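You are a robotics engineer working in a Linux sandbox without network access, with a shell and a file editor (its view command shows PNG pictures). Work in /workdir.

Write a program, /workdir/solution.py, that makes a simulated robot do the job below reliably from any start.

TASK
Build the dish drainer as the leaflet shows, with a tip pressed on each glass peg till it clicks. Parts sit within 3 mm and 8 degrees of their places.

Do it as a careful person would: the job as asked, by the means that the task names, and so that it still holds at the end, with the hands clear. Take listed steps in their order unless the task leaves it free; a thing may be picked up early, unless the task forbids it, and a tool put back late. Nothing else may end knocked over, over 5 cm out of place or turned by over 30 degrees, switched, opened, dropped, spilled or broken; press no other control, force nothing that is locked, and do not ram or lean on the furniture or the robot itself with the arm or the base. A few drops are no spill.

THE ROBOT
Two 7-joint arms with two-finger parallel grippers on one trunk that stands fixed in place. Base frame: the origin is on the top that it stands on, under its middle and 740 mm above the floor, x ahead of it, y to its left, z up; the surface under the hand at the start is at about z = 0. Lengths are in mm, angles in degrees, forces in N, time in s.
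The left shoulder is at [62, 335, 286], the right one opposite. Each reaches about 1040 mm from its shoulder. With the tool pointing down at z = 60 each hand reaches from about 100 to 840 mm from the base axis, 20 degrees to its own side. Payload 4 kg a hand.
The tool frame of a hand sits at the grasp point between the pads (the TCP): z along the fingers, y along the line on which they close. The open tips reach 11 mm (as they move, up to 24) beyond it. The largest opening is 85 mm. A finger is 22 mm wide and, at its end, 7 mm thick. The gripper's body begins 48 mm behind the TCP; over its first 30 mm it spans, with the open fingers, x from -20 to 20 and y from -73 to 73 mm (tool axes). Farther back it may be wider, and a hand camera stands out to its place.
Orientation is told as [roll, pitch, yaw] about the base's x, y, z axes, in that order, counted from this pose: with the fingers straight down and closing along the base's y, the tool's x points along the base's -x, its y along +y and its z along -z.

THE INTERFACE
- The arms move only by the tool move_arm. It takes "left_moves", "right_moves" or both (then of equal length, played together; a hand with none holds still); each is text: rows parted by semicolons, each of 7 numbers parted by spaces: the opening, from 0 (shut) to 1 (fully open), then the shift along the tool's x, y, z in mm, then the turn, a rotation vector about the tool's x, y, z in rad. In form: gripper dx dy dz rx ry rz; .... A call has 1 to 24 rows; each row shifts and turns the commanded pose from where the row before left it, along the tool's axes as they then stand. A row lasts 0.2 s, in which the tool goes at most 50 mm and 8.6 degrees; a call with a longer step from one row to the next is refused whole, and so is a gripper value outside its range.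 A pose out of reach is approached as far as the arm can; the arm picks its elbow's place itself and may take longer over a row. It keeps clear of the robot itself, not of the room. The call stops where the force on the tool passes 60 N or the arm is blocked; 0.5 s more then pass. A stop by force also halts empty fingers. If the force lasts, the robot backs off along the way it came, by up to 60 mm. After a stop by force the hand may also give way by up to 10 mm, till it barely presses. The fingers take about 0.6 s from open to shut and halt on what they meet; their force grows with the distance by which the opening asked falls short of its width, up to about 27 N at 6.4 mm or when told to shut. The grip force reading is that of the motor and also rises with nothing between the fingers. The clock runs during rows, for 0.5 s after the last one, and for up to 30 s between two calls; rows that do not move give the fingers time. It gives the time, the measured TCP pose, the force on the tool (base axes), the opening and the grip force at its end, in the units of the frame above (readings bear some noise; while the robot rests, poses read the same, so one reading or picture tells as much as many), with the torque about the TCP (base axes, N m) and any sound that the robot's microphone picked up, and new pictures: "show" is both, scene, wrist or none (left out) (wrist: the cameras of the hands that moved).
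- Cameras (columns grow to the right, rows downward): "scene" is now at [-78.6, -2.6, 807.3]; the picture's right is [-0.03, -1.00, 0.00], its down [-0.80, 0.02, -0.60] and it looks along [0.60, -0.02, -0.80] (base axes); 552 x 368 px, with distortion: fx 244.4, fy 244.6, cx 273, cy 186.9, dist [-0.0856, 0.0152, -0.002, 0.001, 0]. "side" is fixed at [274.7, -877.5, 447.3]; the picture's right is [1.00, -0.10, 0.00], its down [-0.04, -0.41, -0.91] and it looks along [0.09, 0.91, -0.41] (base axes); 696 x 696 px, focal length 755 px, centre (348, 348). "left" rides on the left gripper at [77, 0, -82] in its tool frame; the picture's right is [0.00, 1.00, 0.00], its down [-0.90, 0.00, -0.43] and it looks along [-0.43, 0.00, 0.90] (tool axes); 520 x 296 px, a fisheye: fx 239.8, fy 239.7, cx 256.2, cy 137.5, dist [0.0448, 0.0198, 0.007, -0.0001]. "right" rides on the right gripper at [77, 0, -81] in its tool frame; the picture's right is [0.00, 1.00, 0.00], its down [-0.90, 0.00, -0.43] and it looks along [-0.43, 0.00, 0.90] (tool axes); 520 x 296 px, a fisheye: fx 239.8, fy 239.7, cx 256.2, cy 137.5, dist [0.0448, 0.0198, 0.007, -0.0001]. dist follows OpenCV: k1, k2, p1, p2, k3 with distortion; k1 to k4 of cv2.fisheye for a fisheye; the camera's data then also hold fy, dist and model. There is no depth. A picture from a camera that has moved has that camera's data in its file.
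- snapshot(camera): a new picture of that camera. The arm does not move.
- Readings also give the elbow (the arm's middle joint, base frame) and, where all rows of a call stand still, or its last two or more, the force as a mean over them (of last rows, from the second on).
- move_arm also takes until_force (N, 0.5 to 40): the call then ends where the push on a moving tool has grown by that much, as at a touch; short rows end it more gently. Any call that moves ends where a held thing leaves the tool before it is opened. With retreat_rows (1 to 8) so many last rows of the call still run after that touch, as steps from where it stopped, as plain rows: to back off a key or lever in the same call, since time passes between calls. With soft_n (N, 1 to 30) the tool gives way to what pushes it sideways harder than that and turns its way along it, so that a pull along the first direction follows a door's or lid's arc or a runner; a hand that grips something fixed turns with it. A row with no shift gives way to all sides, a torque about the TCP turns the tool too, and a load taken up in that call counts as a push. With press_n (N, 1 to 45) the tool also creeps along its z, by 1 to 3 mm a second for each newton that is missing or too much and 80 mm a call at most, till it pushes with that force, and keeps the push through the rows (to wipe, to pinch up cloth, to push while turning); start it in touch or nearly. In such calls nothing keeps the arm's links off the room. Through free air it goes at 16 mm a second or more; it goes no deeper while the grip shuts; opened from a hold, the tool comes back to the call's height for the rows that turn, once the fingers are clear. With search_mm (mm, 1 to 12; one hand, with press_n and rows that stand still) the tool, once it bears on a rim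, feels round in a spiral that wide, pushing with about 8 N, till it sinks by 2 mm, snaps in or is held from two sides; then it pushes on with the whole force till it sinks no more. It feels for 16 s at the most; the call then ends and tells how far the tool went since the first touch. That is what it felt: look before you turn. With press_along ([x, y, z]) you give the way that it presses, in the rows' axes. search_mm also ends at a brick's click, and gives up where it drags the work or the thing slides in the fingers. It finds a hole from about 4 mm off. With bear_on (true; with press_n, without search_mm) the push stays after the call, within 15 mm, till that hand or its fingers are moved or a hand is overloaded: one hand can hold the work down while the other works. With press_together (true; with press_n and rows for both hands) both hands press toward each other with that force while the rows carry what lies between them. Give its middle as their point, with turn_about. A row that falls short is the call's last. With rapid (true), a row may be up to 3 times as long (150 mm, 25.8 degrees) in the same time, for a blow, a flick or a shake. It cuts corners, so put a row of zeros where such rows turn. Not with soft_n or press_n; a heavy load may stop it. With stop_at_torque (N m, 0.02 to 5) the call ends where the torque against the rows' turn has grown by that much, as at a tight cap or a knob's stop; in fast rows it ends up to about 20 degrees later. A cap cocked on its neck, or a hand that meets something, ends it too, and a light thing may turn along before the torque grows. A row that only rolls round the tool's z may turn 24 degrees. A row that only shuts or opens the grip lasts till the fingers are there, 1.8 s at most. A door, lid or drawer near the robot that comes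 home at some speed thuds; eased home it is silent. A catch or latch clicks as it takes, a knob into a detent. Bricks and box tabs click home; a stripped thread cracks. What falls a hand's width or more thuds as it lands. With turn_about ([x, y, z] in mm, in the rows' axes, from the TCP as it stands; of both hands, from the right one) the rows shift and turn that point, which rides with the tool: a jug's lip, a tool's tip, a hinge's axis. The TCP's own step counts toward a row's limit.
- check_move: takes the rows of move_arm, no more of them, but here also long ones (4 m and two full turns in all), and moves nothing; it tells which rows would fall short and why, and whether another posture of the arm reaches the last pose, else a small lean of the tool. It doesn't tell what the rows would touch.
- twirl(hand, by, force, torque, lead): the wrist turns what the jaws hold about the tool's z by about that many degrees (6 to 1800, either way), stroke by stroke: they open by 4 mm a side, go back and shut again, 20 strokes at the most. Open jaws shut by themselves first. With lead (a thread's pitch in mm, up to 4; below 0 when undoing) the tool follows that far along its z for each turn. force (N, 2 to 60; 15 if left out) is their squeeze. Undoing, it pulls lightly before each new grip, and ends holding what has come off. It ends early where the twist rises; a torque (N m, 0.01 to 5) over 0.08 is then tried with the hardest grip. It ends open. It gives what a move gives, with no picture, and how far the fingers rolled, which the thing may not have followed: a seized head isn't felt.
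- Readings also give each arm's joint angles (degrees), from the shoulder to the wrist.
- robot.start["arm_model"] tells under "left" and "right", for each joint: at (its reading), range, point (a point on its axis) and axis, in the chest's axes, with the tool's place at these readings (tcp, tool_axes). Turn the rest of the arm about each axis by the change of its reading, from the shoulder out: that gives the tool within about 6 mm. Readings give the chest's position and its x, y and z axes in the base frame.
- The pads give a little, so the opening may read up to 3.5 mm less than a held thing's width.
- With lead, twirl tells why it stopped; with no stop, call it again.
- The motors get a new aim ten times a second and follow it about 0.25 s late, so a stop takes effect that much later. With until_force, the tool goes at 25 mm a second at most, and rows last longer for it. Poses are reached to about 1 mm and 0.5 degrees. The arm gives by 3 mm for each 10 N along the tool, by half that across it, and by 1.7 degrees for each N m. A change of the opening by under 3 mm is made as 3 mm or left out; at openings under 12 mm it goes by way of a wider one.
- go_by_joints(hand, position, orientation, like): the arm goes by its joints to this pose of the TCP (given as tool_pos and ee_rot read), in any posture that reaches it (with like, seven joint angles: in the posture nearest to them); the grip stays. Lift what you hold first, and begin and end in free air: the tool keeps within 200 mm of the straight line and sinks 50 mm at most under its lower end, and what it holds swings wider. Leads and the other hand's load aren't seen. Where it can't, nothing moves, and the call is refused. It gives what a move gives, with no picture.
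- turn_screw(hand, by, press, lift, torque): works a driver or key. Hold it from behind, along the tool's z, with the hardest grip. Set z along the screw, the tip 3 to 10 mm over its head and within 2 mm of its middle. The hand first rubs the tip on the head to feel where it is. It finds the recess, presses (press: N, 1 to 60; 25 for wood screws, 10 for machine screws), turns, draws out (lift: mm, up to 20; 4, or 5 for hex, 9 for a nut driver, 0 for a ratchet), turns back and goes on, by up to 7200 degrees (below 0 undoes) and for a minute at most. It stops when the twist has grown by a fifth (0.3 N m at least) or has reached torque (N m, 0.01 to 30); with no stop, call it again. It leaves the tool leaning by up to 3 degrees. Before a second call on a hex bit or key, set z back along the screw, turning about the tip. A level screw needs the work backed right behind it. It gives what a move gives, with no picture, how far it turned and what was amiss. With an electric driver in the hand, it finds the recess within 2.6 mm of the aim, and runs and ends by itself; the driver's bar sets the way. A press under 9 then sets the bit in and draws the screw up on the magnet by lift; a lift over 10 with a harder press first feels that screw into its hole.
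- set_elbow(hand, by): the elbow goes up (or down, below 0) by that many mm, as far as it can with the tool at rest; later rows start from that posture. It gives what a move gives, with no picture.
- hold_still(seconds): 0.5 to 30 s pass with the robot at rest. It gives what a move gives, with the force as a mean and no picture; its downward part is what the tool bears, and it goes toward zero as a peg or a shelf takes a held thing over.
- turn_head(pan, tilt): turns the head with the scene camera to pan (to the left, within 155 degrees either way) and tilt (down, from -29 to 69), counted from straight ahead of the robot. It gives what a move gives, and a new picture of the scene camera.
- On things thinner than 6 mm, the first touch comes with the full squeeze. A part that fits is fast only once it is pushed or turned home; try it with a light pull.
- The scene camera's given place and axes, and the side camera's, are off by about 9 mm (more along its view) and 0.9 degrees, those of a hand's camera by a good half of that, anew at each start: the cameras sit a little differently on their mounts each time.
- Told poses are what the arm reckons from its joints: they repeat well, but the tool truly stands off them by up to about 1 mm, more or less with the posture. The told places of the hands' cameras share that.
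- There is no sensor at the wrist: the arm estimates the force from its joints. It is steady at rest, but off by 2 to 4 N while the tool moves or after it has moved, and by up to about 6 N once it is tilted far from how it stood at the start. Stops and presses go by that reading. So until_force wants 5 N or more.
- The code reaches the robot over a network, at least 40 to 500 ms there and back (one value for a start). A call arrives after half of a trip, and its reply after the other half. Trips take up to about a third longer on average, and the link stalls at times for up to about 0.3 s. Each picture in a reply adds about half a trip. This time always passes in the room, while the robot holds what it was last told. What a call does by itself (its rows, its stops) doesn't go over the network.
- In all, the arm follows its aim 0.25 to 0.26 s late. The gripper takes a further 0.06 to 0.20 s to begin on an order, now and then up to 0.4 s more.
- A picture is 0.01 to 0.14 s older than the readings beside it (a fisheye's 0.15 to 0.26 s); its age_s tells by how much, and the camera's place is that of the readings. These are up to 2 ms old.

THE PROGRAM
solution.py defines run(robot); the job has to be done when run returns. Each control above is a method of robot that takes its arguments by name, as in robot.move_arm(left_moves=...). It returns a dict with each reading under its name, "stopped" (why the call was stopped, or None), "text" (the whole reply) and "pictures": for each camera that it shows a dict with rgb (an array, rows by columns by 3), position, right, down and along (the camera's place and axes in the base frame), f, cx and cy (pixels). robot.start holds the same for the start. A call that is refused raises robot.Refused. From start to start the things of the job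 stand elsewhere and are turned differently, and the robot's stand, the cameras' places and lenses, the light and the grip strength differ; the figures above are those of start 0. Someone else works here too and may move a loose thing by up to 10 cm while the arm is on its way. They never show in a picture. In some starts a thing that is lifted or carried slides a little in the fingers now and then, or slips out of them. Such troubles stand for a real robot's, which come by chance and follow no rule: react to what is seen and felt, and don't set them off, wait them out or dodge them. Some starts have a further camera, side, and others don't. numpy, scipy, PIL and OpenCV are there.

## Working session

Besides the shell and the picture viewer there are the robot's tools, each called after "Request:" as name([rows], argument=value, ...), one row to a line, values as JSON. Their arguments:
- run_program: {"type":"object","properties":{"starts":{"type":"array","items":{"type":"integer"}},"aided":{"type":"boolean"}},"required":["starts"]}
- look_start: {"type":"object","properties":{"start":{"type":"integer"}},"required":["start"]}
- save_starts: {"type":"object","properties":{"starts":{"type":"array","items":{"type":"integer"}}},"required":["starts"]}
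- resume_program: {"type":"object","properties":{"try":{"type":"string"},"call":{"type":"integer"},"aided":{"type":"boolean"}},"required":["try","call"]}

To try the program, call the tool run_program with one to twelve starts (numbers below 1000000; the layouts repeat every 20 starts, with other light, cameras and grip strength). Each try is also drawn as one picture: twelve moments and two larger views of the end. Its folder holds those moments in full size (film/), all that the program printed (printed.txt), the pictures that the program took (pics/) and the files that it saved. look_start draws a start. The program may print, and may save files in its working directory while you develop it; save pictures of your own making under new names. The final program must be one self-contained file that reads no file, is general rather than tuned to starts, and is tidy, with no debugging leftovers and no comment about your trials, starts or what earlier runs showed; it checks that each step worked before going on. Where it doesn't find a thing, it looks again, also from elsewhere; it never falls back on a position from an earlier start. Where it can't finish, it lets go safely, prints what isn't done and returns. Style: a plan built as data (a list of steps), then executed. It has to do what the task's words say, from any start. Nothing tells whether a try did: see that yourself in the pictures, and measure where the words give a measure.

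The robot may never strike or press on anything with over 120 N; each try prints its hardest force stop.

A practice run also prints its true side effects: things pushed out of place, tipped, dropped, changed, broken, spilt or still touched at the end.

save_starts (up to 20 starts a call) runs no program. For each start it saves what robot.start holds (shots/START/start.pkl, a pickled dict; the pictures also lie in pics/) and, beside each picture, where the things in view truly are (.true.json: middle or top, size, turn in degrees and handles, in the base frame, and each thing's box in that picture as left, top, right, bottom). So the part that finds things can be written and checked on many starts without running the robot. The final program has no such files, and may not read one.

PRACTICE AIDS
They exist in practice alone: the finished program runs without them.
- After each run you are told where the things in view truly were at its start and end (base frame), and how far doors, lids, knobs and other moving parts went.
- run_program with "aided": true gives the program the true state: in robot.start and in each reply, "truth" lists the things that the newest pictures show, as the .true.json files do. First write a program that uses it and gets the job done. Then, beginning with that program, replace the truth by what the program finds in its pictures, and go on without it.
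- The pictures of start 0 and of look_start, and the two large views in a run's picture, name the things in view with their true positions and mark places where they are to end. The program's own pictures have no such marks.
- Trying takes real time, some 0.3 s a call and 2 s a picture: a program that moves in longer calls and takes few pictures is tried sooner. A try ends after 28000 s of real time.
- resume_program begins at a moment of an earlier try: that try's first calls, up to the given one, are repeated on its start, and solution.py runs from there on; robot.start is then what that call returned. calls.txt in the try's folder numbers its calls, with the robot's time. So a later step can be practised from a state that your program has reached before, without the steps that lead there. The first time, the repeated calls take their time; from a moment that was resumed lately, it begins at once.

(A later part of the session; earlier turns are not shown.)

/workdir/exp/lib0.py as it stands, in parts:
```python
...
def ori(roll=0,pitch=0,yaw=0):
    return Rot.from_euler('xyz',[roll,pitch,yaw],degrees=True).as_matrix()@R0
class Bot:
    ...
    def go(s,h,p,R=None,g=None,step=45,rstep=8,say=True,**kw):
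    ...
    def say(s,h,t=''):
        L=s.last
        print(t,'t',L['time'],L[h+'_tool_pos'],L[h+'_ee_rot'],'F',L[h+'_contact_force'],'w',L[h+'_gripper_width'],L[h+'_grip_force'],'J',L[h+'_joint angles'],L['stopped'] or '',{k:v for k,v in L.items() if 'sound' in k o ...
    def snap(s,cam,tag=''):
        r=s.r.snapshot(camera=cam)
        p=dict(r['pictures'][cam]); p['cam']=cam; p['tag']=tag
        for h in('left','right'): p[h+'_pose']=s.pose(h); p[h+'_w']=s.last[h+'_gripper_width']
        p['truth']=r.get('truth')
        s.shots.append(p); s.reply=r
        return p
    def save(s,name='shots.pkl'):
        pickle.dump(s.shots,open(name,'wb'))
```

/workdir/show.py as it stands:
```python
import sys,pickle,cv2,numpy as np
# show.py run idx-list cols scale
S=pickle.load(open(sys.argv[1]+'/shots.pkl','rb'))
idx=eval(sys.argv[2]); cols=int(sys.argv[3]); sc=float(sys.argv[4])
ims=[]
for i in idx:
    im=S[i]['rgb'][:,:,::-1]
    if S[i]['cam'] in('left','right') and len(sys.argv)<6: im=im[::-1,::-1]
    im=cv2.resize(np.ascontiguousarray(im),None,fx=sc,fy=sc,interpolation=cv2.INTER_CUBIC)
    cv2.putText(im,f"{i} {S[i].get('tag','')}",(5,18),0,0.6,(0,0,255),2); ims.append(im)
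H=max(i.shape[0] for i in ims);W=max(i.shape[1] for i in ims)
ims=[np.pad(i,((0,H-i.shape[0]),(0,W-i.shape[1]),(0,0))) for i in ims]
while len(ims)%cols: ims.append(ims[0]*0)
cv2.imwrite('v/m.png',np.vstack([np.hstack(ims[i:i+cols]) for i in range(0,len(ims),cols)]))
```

View /workdir/v/m.png

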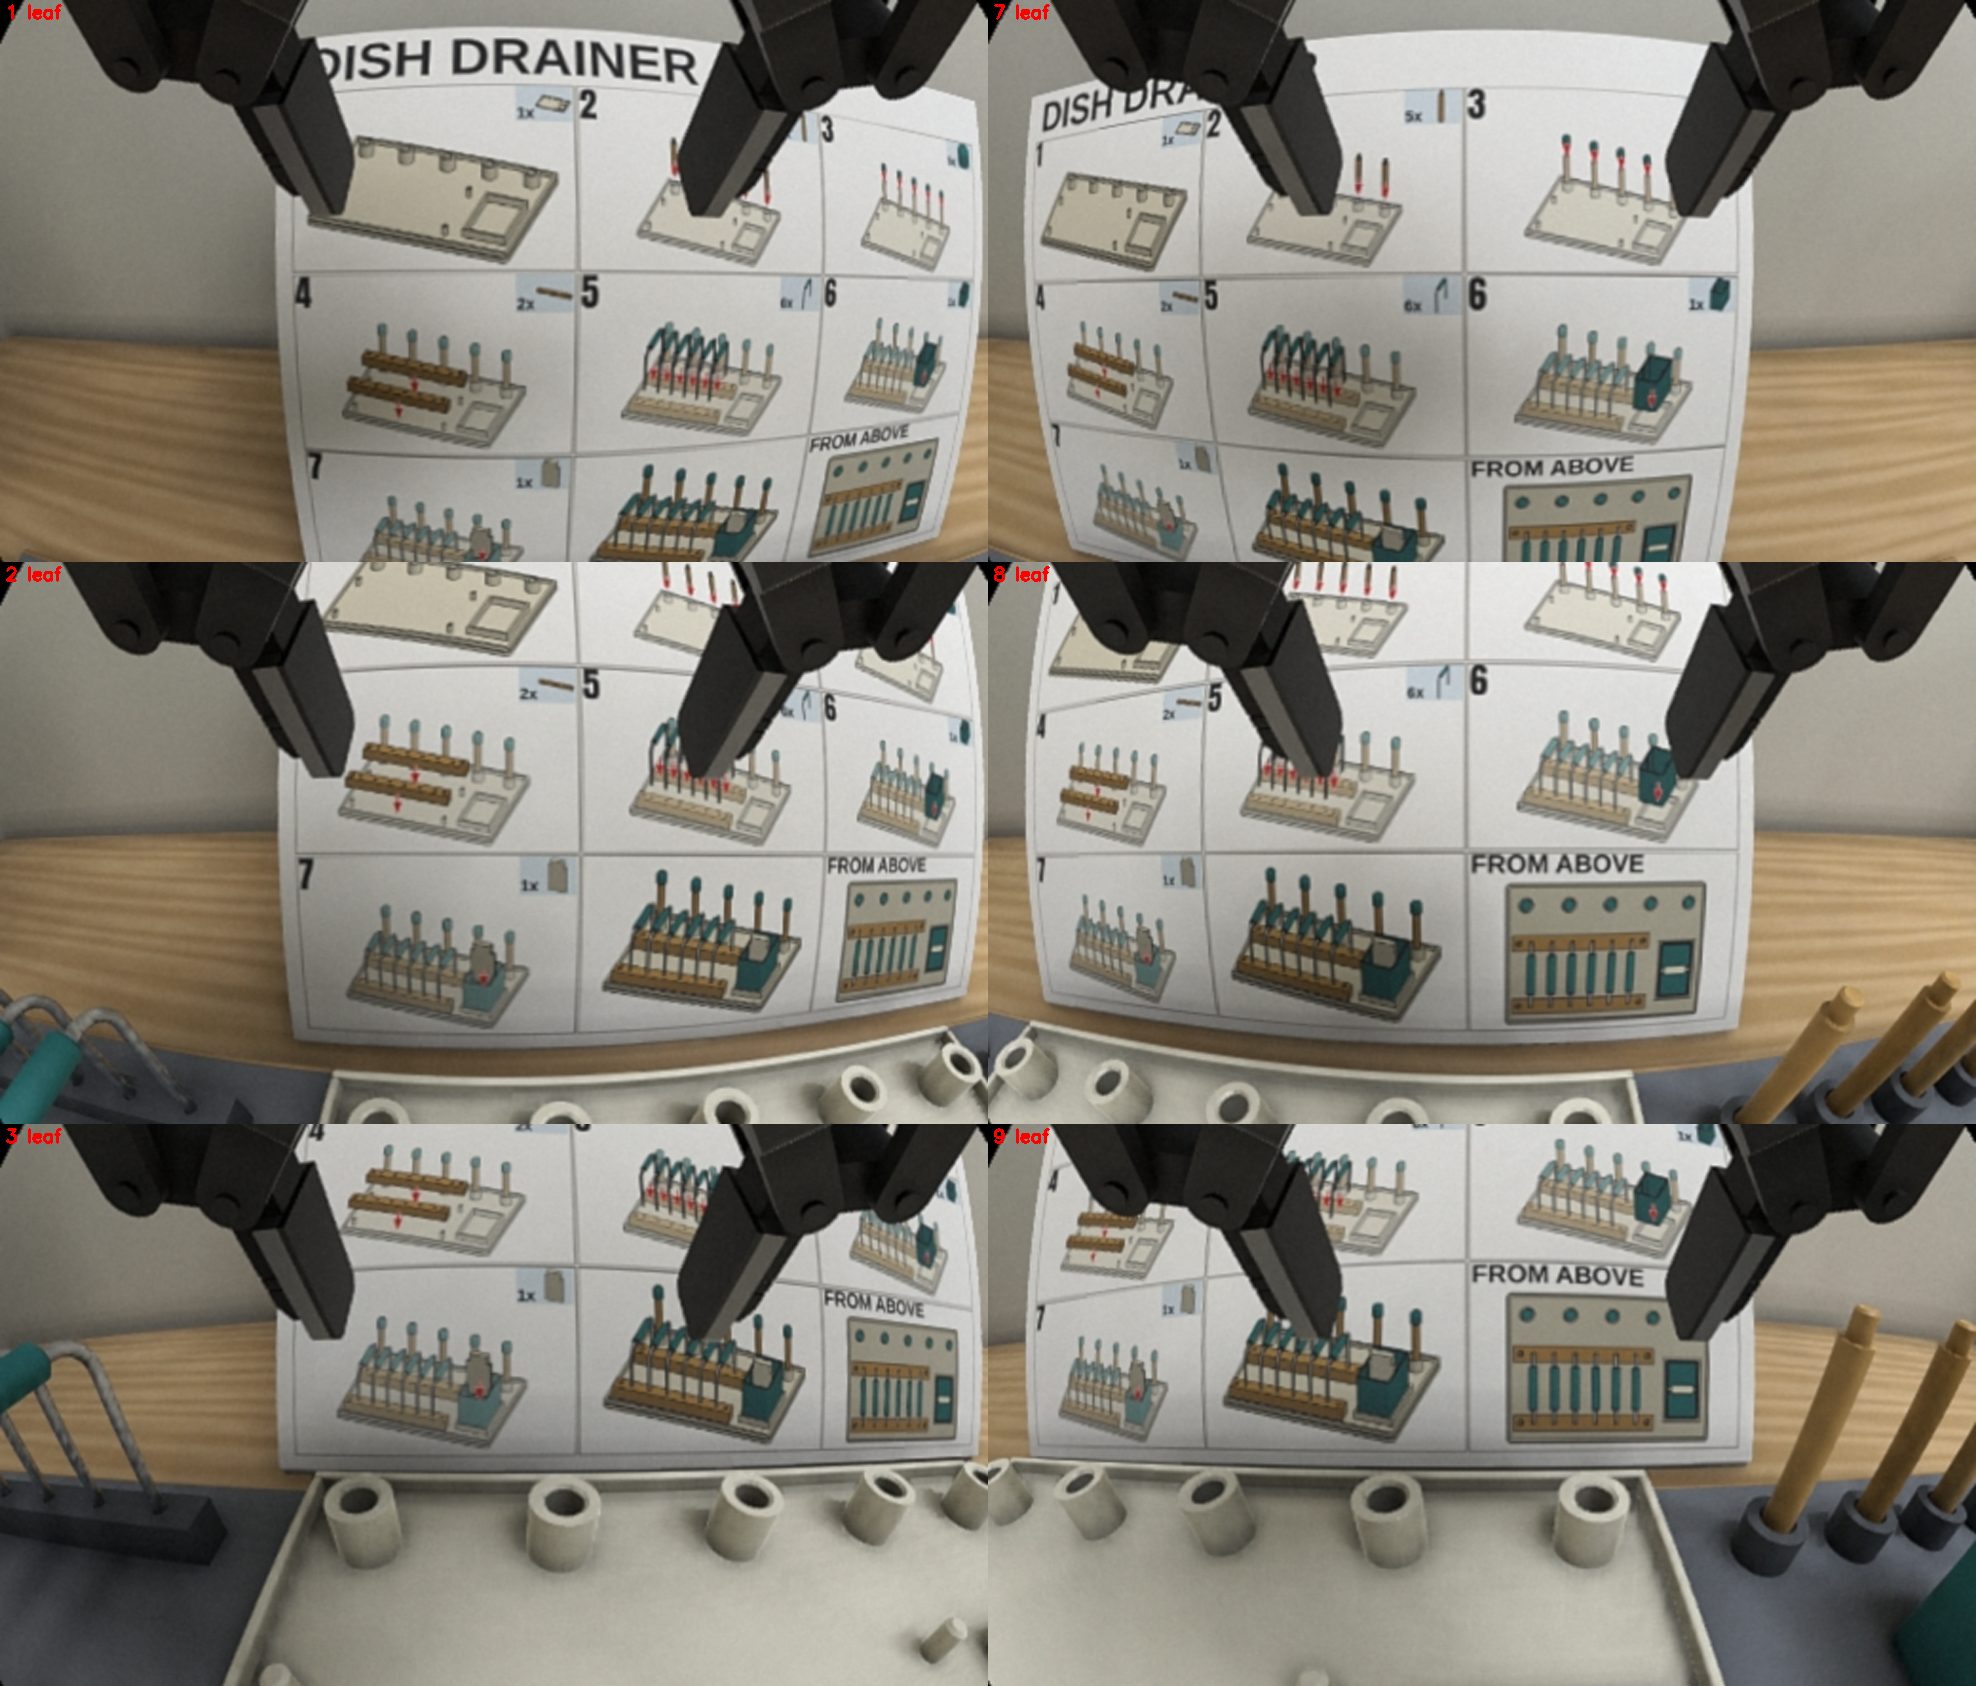

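```bash
cd /workdir; python3 - <<'E'
import pickle,cv2,numpy as np
ims=[]
for s in range(20):
    d=pickle.load(open(f'shots/{s}/start.pkl','rb'))
    im=cv2.resize(d['pictures']['scene']['rgb'][:,:,::-1],(498,332),interpolation=cv2.INTER_AREA).copy()
    cv2.putText(im,str(s),(5,25),0,0.9,(0,0,255),2); ims.append(im)
cv2.imwrite('v/m.png',np.vstack([np.hstack(ims[i:i+4]) for i in range(0,20,4)]))
E
cat > exp/e2.py <<'E'
def run(robot):
    b=Bot(robot)
    b.go('left',[400,330,330],ori())
    h='right'
    def view(tag,t,d,yaw,pitch=0):
        R=Rot.from_euler('z',yaw,degrees=True).as_matrix()@ori(0,pitch,0)
        cam=np.array([77,0,-82.]); al=np.array([-0.43,0,0.9])
        p=np.array(t,float)-R@(cam+d*al)
        b.go(h,p,R,say=False); b.say(h,tag); b.snap(h,tag)
    b.go(h,[400,-100,250],ori())
    for t,d,yaw,pitch in [((390,0,20),300,0,0),((390,0,20),300,0,25),((390,0,20),300,-45,10),((390,0,20),300,-90,0),((390,0,20),300,-90,25),((390,0,20),300,45,10),((390,0,20),300,90,0),((390,0,20),300,90,25),
          ((390,0,20),220,0,20),((440,90,20),180,0,20),((440,-70,20),190,0,20),((340,90,20),170,0,20),((340,-70,20),170,0,10),((340,-90,20),170,0,-10)]:
        view('tray',t,d,yaw,pitch)
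    b.go(h,[400,-100,250],ori())
    for t,d,yaw,pitch in [((463,-240,70),200,0,0),((463,-240,90),150,0,-20),((463,-330,70),200,0,20),((463,-284,70),200,-40,0),((463,-284,70),200,40,0)]:
        view('pegs',t,d,yaw,pitch)
    for t,d,yaw,pitch in [((372,-249,70),200,0,0),((372,-249,70),200,0,25),((372,-249,70),200,45,10),((372,-249,70),200,90,10),((358,-335,80),180,90,0),((358,-335,80),180,0,0),((358,-335,80),170,0,-25),((358,-335,80),180,0,25)]:
        view('pot',t,d,yaw,pitch)
    b.go(h,[400,-330,300],ori())
    h='left'
    for t,d,yaw,pitch in [((415,307,70),230,0,0),((415,307,70),230,0,25),((415,307,70),230,45,10),((415,240,70),200,90,0),((415,222,70),190,90,-25),((415,307,70),230,45,0)]:
        view('hoops',t,d,yaw,pitch)
    for t,d,yaw,pitch in [((292,308,33),220,0,20),((292,240,33),170,0,15),((292,240,33),170,0,25),((292,240,33),170,45,20)]:
        view('rail',t,d,yaw,pitch)
    b.go(h,[350,0,250],ori())
    for t,d,yaw,pitch in [((390,0,20),300,0,0),((390,0,20),300,0,25),((390,0,20),300,-90,10),((390,0,20),300,90,10)]:
        view('trayL',t,d,yaw,pitch)
    for pan in(-60,0,60):
        r=robot.turn_head(pan=pan,tilt=35); p=dict(r['pictures']['scene']);p['cam']='scene';b.shots.append(p)
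    b.save()
E
cat exp/lib0.py exp/e2.py > solution.py
```

```text
(no output)
```

View /workdir/v/m.png

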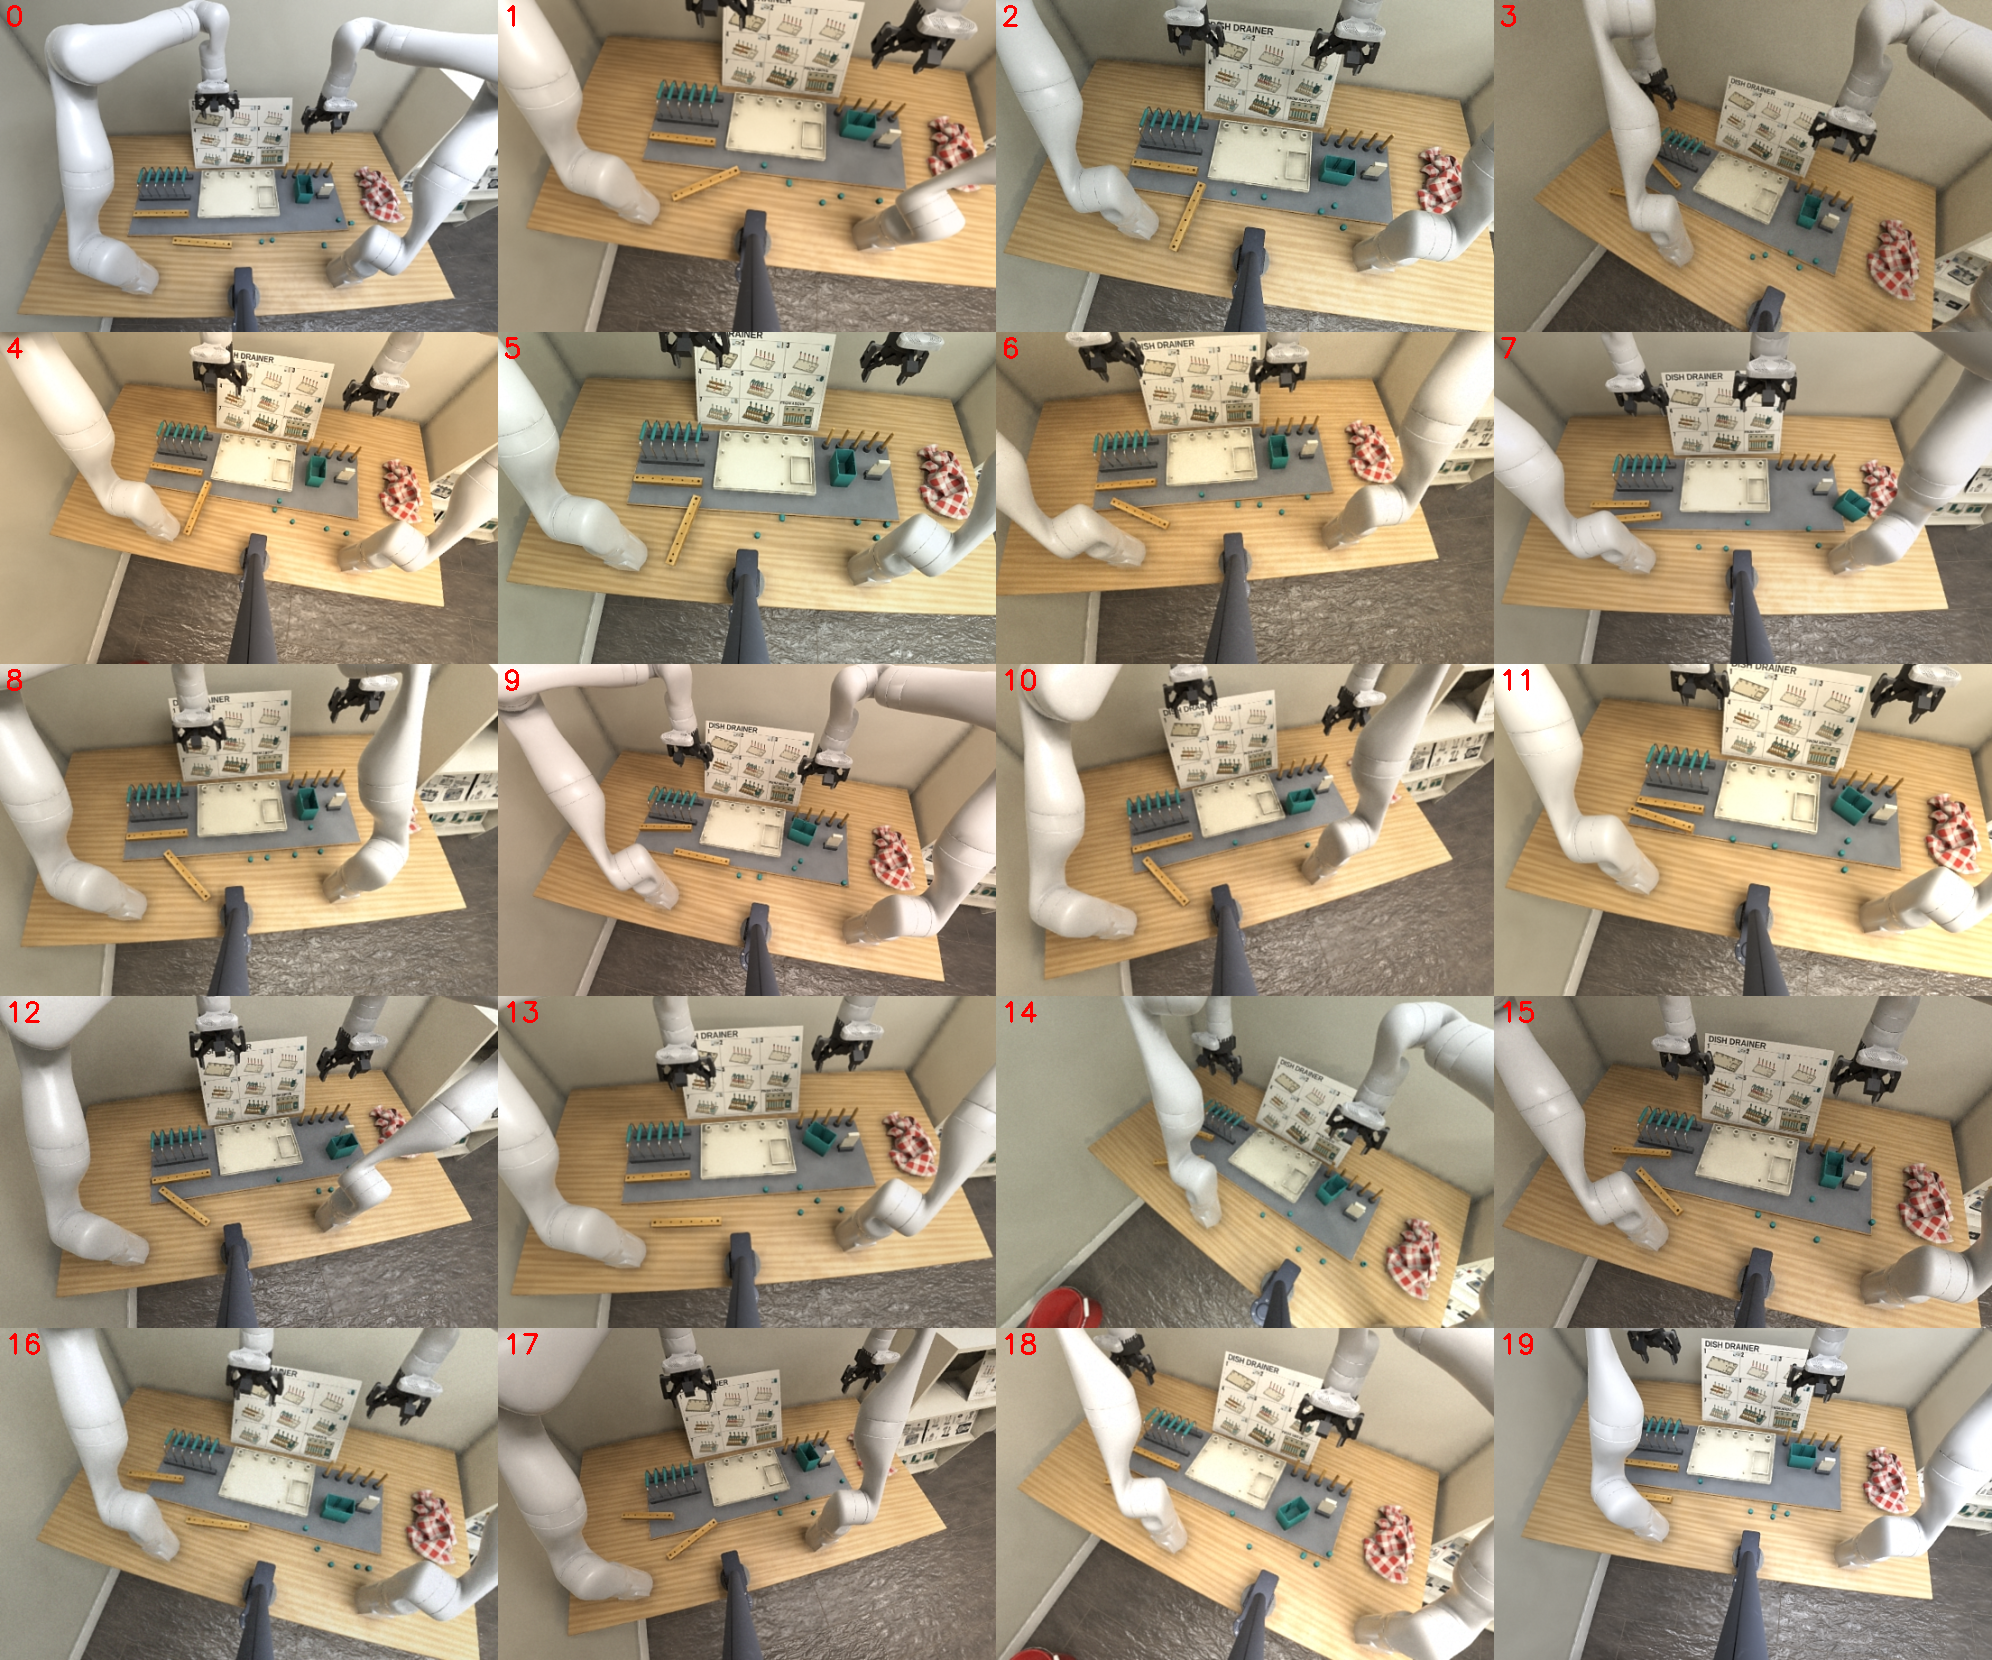

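Request:
run_program(starts=[0])

```text
start 0: the program ran to its end; ended at 107 s after 90 calls; force stops 0; side effects: none; picture: runs/004_start0/film.png
truly, at the start (base frame, mm): bamboo rail middle [180.0, 143.0, 11.0], turned 85.0 degrees; bamboo rail middle [292.0, 308.0, 22.0], turned -90.0 degrees; plate hoop middle [415.0, 392.0, 60.0], turned -90.0 degrees; plate hoop middle [415.0, 358.0, 60.0], turned -90.0 degrees; plate hoop middle [415.0, 324.0, 60.0], turned -90.0 degrees; plate hoop middle [415.0, 290.0, 60.0], turned -90.0 degrees; plate hoop middle [415.0, 256.0, 60.0], turned -90.0 degrees; plate hoop middle [415.0, 222.0, 60.0], turned -90.0 degrees; glass peg middle [463.0, -190.0, 60.0], turned -90.0 degrees; glass peg middle [463.0, -237.0, 60.0], turned -90.0 degrees; glass peg middle [463.0, -284.0, 60.0], turned -90.0 degrees; glass peg middle [463.0, -331.0, 60.0], turned -90.0 degrees; glass peg middle [463.0, -378.0, 60.0], turned -90.0 degrees; cutlery pot middle [372.0, -249.0, 50.0], turned -94.0 degrees; pot divider middle [358.0, -335.0, 58.0], turned -90.0 degrees; peg tip middle [239.0, -427.0, 8.0], turned 2.0 degrees
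truly, at the end (base frame, mm): bamboo rail middle [180.0, 143.0, 11.0], turned 85.0 degrees; bamboo rail middle [292.0, 308.0, 22.0], turned -90.0 degrees; plate hoop middle [415.0, 392.0, 60.0], turned -90.0 degrees; plate hoop middle [415.0, 358.0, 60.0], turned -90.0 degrees; plate hoop middle [415.0, 324.0, 60.0], turned -90.0 degrees; plate hoop middle [415.0, 290.0, 60.0], turned -90.0 degrees; plate hoop middle [415.0, 256.0, 60.0], turned -90.0 degrees; plate hoop middle [415.0, 222.0, 60.0], turned -90.0 degrees; glass peg middle [463.0, -190.0, 60.0], turned -90.0 degrees; glass peg middle [463.0, -237.0, 60.0], turned -90.0 degrees; glass peg middle [463.0, -284.0, 60.0], turned -90.0 degrees; glass peg middle [463.0, -331.0, 60.0], turned -90.0 degrees; glass peg middle [463.0, -378.0, 60.0], turned -90.0 degrees; cutlery pot middle [372.0, -249.0, 50.0], turned -94.0 degrees; pot divider middle [358.0, -335.0, 58.0], turned -90.0 degrees; peg tip middle [239.0, -427.0, 8.0], turned 2.0 degrees
[-2.8, -1.7, 0.6] w 85.3 0.0 J [-52.3, 65.7, -107.4, 123.7, 60.2, 90.0, 104.8]  
pot t 66.9 [338.1, -334.6, 149.2] [0.1, -19.1, 0.0] F [-0.4, 0.1, 1.0] w 85.3 0.1 J [-57.7, 60.2, -114.5, 145.0, 73.2, 79.1, 86.1]  
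pot t 69.1 [391.0, -335.2, 151.8] [0.1, 25.3, 0.3] F [0.6, -0.9, -1.0] w 85.3 0.0 J [-40.9, 70.0, -90.6, 97.1, 48.9, 102.2, 122.4]  
go [ 400 -330  300] t 71.0 [399.5, -329.4, 300.7] [-0.2, -0.3, -0.3] F [0.3, -0.9, -1.8] w 85.3 0.0 J [-52.9, 51.2, -111.6, 100.9, 47.6, 99.4, 120.4]  
hoops t 72.5 [392.8, 306.3, 195.3] [0.0, 0.1, 0.0] F [0.8, -0.3, 0.4] w 85.3 0.0 J [-27.7, 15.6, -38.5, 115.0, 12.1, 53.3, 163.0]  
hoops t 74.3 [447.9, 307.1, 192.0] [0.1, 24.9, 0.0] F [0.7, 0.7, -3.5] w 85.3 0.1 J [-16.8, 40.3, -33.6, 83.0, 14.9, 87.4, 161.2]  
hoops t 76.5 [415.1, 307.5, 197.2] [-0.1, 10.0, 44.9] F [0.1, 1.7, -3.2] w 85.3 0.1 J [-23.2, 21.5, -27.6, 105.7, 2.6, 61.7, 130.4]  
hoops t 78.7 [415.6, 230.5, 168.4] [-0.1, 0.1, 90.1] F [1.5, 2.7, -2.6] w 85.3 0.0 J [5.8, 19.0, -12.3, 112.6, 5.2, 48.8, 69.1]  
hoops t 80.4 [414.7, 180.5, 148.5] [-0.1, -24.9, 90.0] F [1.4, 3.7, -1.1] w 85.3 0.1 J [33.9, 32.0, -6.2, 101.0, 24.6, 65.8, 36.4]  
hoops t 82.9 [399.6, 291.0, 196.2] [0.0, -0.2, 45.1] F [2.3, 1.0, -2.0] w 85.3 0.0 J [-25.9, 16.9, -40.2, 113.8, 13.6, 53.8, 113.7]  
rail t 85.3 [314.3, 308.9, 147.2] [0.0, 20.2, 0.0] F [3.1, -0.6, -0.9] w 85.3 0.1 J [-32.1, 30.9, -49.1, 116.2, 19.1, 64.3, 151.8]  
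rail t 86.7 [313.8, 239.1, 100.9] [0.5, 15.3, 0.2] F [1.5, 0.2, -2.6] w 85.3 0.0 J [-17.7, 34.2, -46.2, 121.2, 23.1, 50.9, 136.5]  
rail t 88.1 [325.9, 240.8, 95.8] [-0.7, 24.9, -0.4] F [0.0, -0.6, -0.9] w 85.3 0.1 J [-18.0, 42.7, -45.4, 111.8, 20.8, 61.6, 141.4]  
rail t 90.2 [312.2, 259.4, 98.3] [0.2, 19.8, 45.2] F [2.5, -2.0, -3.2] w 85.3 0.1 J [-30.8, 31.9, -40.6, 125.7, 6.8, 41.8, 121.7]  
go [350   0 250] t 92.8 [349.3, -0.2, 250.8] [-0.1, 0.2, -0.1] F [0.7, -0.2, -1.3] w 85.3 0.0 J [16.5, 28.4, -48.9, 90.4, 22.0, 71.4, 111.0]  
trayL t 93.7 [337.9, 0.8, 208.5] [0.0, -0.3, 0.0] F [0.0, 3.4, -1.0] w 85.3 0.1 J [18.1, 29.8, -47.5, 96.9, 24.4, 63.9, 107.2]  
trayL t 95.5 [422.6, -1.2, 211.5] [-0.3, 25.2, -0.2] F [3.2, -0.4, -1.1] w 85.3 0.0 J [13.9, 52.5, -47.6, 61.9, 15.9, 93.9, 125.9]  
trayL t 98.8 [389.9, 19.1, 215.0] [0.1, 10.0, -90.1] F [-0.4, -1.6, 0.8] w 85.3 0.1 J [10.1, 60.1, -89.4, 84.0, 59.5, 102.4, 175.4]  
trayL t 100.3 [389.1, 17.8, 213.7] [-0.1, 10.0, -99.2] F [0.9, 1.5, -2.0] w 85.3 0.0 J [12.9, 72.4, -106.7, 85.2, 72.1, 117.3, 175.5]
```

```bash
cd /workdir; python3 show.py runs/004_start0 "[0,1,3,8,9,10,11,12,13]" 3 1.3; cp v/m.png v/m1.png;  python3 show.py runs/004_start0 "[14,15,19,20,22,23,24,26,27,30,31,34]" 3 1.3; cut -c1-140 runs/004_start0/printed.txt | sed -n 1,32p
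```

```text
go [400 330 330] t 2.7 [400.1, 330.9, 329.4] [0.0, 0.0, 0.0] F [2.4, -1.2, 1.4] w 85.3 0.1 J [-35.5, 6.9, -39.4, 96.7, 4.4, 77.9, 175.4]  
go [ 400 -100  250] t 4.4 [399.7, -100.0, 249.6] [-0.2, -0.1, 0.0] F [-0.9, -2.5, 0.7] w 85.3 0.1 J [-9.4, 32.4, -68.1, 95.6, 31.4, 73.9, 11
tray t 6.5 [338.3, 0.4, 209.2] [0.3, 0.1, -0.1] F [-1.3, -2.3, 1.2] w 85.3 0.0 J [10.8, 36.1, -62.2, 96.4, 33.8, 68.5, 98.5]  
tray t 9.0 [422.3, 0.2, 212.8] [-0.1, 25.1, 0.0] F [1.1, -3.0, 0.6] w 85.3 0.1 J [10.4, 56.9, -60.7, 61.7, 25.4, 96.6, 119.0]  
tray t 11.1 [376.1, 12.7, 214.2] [-0.1, 10.0, -45.2] F [1.0, -1.5, -1.4] w 85.3 0.1 J [8.7, 36.7, -53.0, 89.4, 20.5, 65.9, 71.3]  
tray t 13.4 [389.9, 51.9, 207.7] [0.1, 0.0, -89.6] F [0.0, -3.2, 2.0] w 85.3 0.2 J [28.9, 35.7, -34.5, 82.1, 20.8, 68.6, 24.5]  
tray t 15.2 [390.0, -32.2, 213.0] [0.2, 24.9, -90.2] F [-1.1, -1.9, 0.6] w 85.3 0.1 J [-11.8, 25.8, -52.8, 110.2, 0.7, 38.2, 54.0]  
tray t 19.5 [376.7, -13.2, 213.5] [0.5, 9.8, 45.4] F [1.1, 0.1, 2.0] w 85.3 0.0 J [9.5, 50.1, -72.0, 82.3, 41.4, 89.1, 143.9]  
tray t 21.7 [389.6, -52.2, 208.4] [0.0, 0.1, 90.0] F [-0.1, -0.7, 1.5] w 85.3 0.1 J [-3.6, 59.3, -95.0, 96.2, 58.9, 91.3, 175.7]  
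tray t 23.5 [388.5, 21.1, 210.2] [-0.4, 22.0, 89.3] F [2.0, -0.7, 2.7] w 85.3 0.1 J [25.6, 66.5, -86.5, 67.6, 65.5, 117.7, 175.3]  
tray t 26.9 [413.8, 0.4, 135.7] [0.2, 19.6, 0.0] F [0.7, -1.1, 0.5] w 85.3 0.0 J [6.1, 63.8, -70.3, 75.0, 40.2, 85.6, 108.8]  
tray t 28.5 [466.0, 90.5, 94.1] [0.1, 20.3, 0.1] F [2.2, -2.2, 1.2] w 85.3 0.2 J [21.3, 73.8, -66.4, 47.3, 43.9, 93.6, 116.6]  
tray t 31.1 [467.0, -69.5, 104.6] [-0.1, 19.9, 0.0] F [0.5, -1.6, 0.8] w 85.3 0.0 J [-1.6, 67.3, -69.5, 73.8, 43.9, 87.2, 117.2]  
tray t 33.9 [368.1, 88.4, 87.1] [-0.1, 19.9, 0.0] F [1.3, -1.0, 0.8] w 85.3 0.0 J [18.3, 69.0, -67.6, 71.1, 42.3, 80.8, 101.8]  
tray t 36.4 [355.5, -68.5, 87.4] [0.1, 10.0, 0.1] F [0.3, -1.4, -1.0] w 85.3 0.1 J [-2.8, 57.1, -69.7, 104.8, 49.2, 65.6, 95.4]  
tray t 38.0 [331.2, -90.9, 91.1] [0.1, -10.0, -0.1] F [0.7, 0.3, 0.6] w 85.3 0.2 J [4.6, 40.9, -62.6, 125.6, 65.8, 49.6, 69.0]  
go [ 400 -100  250] t 39.9 [400.7, -99.1, 249.6] [0.0, 0.2, 0.2] F [-0.4, -2.5, -0.4] w 85.3 0.0 J [-12.5, 40.4, -80.5, 95.2, 40.3, 79.9, 10
pegs t 41.6 [453.5, -240.6, 168.3] [0.1, -0.2, -0.3] F [-0.4, 0.2, 2.6] w 85.3 0.1 J [-33.0, 48.1, -79.1, 105.4, 50.5, 71.6, 118.0]  
pegs t 44.0 [456.7, -240.6, 144.1] [-0.3, -20.0, 0.5] F [-0.3, 0.6, 1.5] w 85.3 0.0 J [-33.6, 38.0, -73.5, 125.9, 73.2, 48.7, 94.7]  
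pegs t 46.2 [487.2, -329.6, 165.3] [0.2, 20.1, 0.0] F [0.3, -0.9, 0.5] w 85.3 0.0 J [-32.6, 59.2, -71.8, 80.3, 43.1, 95.3, 141.0]  
pegs t 48.5 [456.6, -279.0, 168.5] [0.2, 0.0, -40.3] F [0.2, -1.3, 0.4] w 85.3 0.0 J [-36.2, 40.3, -68.8, 106.0, 42.0, 64.1, 91.5]  
pegs t 51.8 [456.3, -289.4, 167.5] [-0.1, 0.1, 40.1] F [0.3, -2.1, 2.1] w 85.3 0.0 J [-40.8, 53.9, -86.4, 106.2, 55.7, 77.9, 159.7]  
pot t 54.0 [362.4, -249.0, 168.9] [-0.2, -0.1, -0.2] F [1.2, -0.2, -0.1] w 85.3 0.0 J [-40.5, 39.1, -83.9, 120.6, 44.8, 63.3, 113.9]  
pot t 55.8 [405.2, -248.9, 162.1] [0.0, 25.2, 0.2] F [1.6, -1.5, 0.8] w 85.3 0.1 J [-27.4, 56.6, -72.6, 92.3, 35.6, 89.5, 128.4]  
pot t 58.0 [378.3, -243.5, 168.7] [-0.2, 9.8, 45.3] F [1.0, -2.0, 1.7] w 85.3 0.1 J [-29.5, 52.8, -87.5, 110.4, 50.4, 84.5, 150.4]  
pot t 60.1 [372.3, -240.8, 167.9] [0.2, 9.7, 89.8] F [0.5, -0.2, 1.2] w 85.3 0.1 J [-24.9, 65.7, -103.4, 116.0, 61.4, 100.1, 175.5]  
pot t 61.7 [358.0, -325.5, 160.7] [-0.2, 1.1, 89.8] F [0.2, -1.5, 0.5] w 85.3 0.1 J [-37.6, 85.2, -126.4, 124.3, 63.5, 117.4, 175.2]  
pot t 65.1 [358.0, -335.3, 160.4] [0.0, 0.2, -0.1] F [-2.8, -1.7, 0.6] w 85.3 0.0 J [-52.3, 65.7, -107.4, 123.7, 60.2, 90.0, 104.8]  
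pot t 66.9 [338.1, -334.6, 149.2] [0.1, -19.1, 0.0] F [-0.4, 0.1, 1.0] w 85.3 0.1 J [-57.7, 60.2, -114.5, 145.0, 73.2, 79.1, 86.1]  
pot t 69.1 [391.0, -335.2, 151.8] [0.1, 25.3, 0.3] F [0.6, -0.9, -1.0] w 85.3 0.0 J [-40.9, 70.0, -90.6, 97.1, 48.9, 102.2, 122.4]  
go [ 400 -330  300] t 71.0 [399.5, -329.4, 300.7] [-0.2, -0.3, -0.3] F [0.3, -0.9, -1.8] w 85.3 0.0 J [-52.9, 51.2, -111.6, 100.9, 47.6, 99.
hoops t 72.5 [392.8, 306.3, 195.3] [0.0, 0.1, 0.0] F [0.8, -0.3, 0.4] w 85.3 0.0 J [-27.7, 15.6, -38.5, 115.0, 12.1, 53.3, 163.0]  
```

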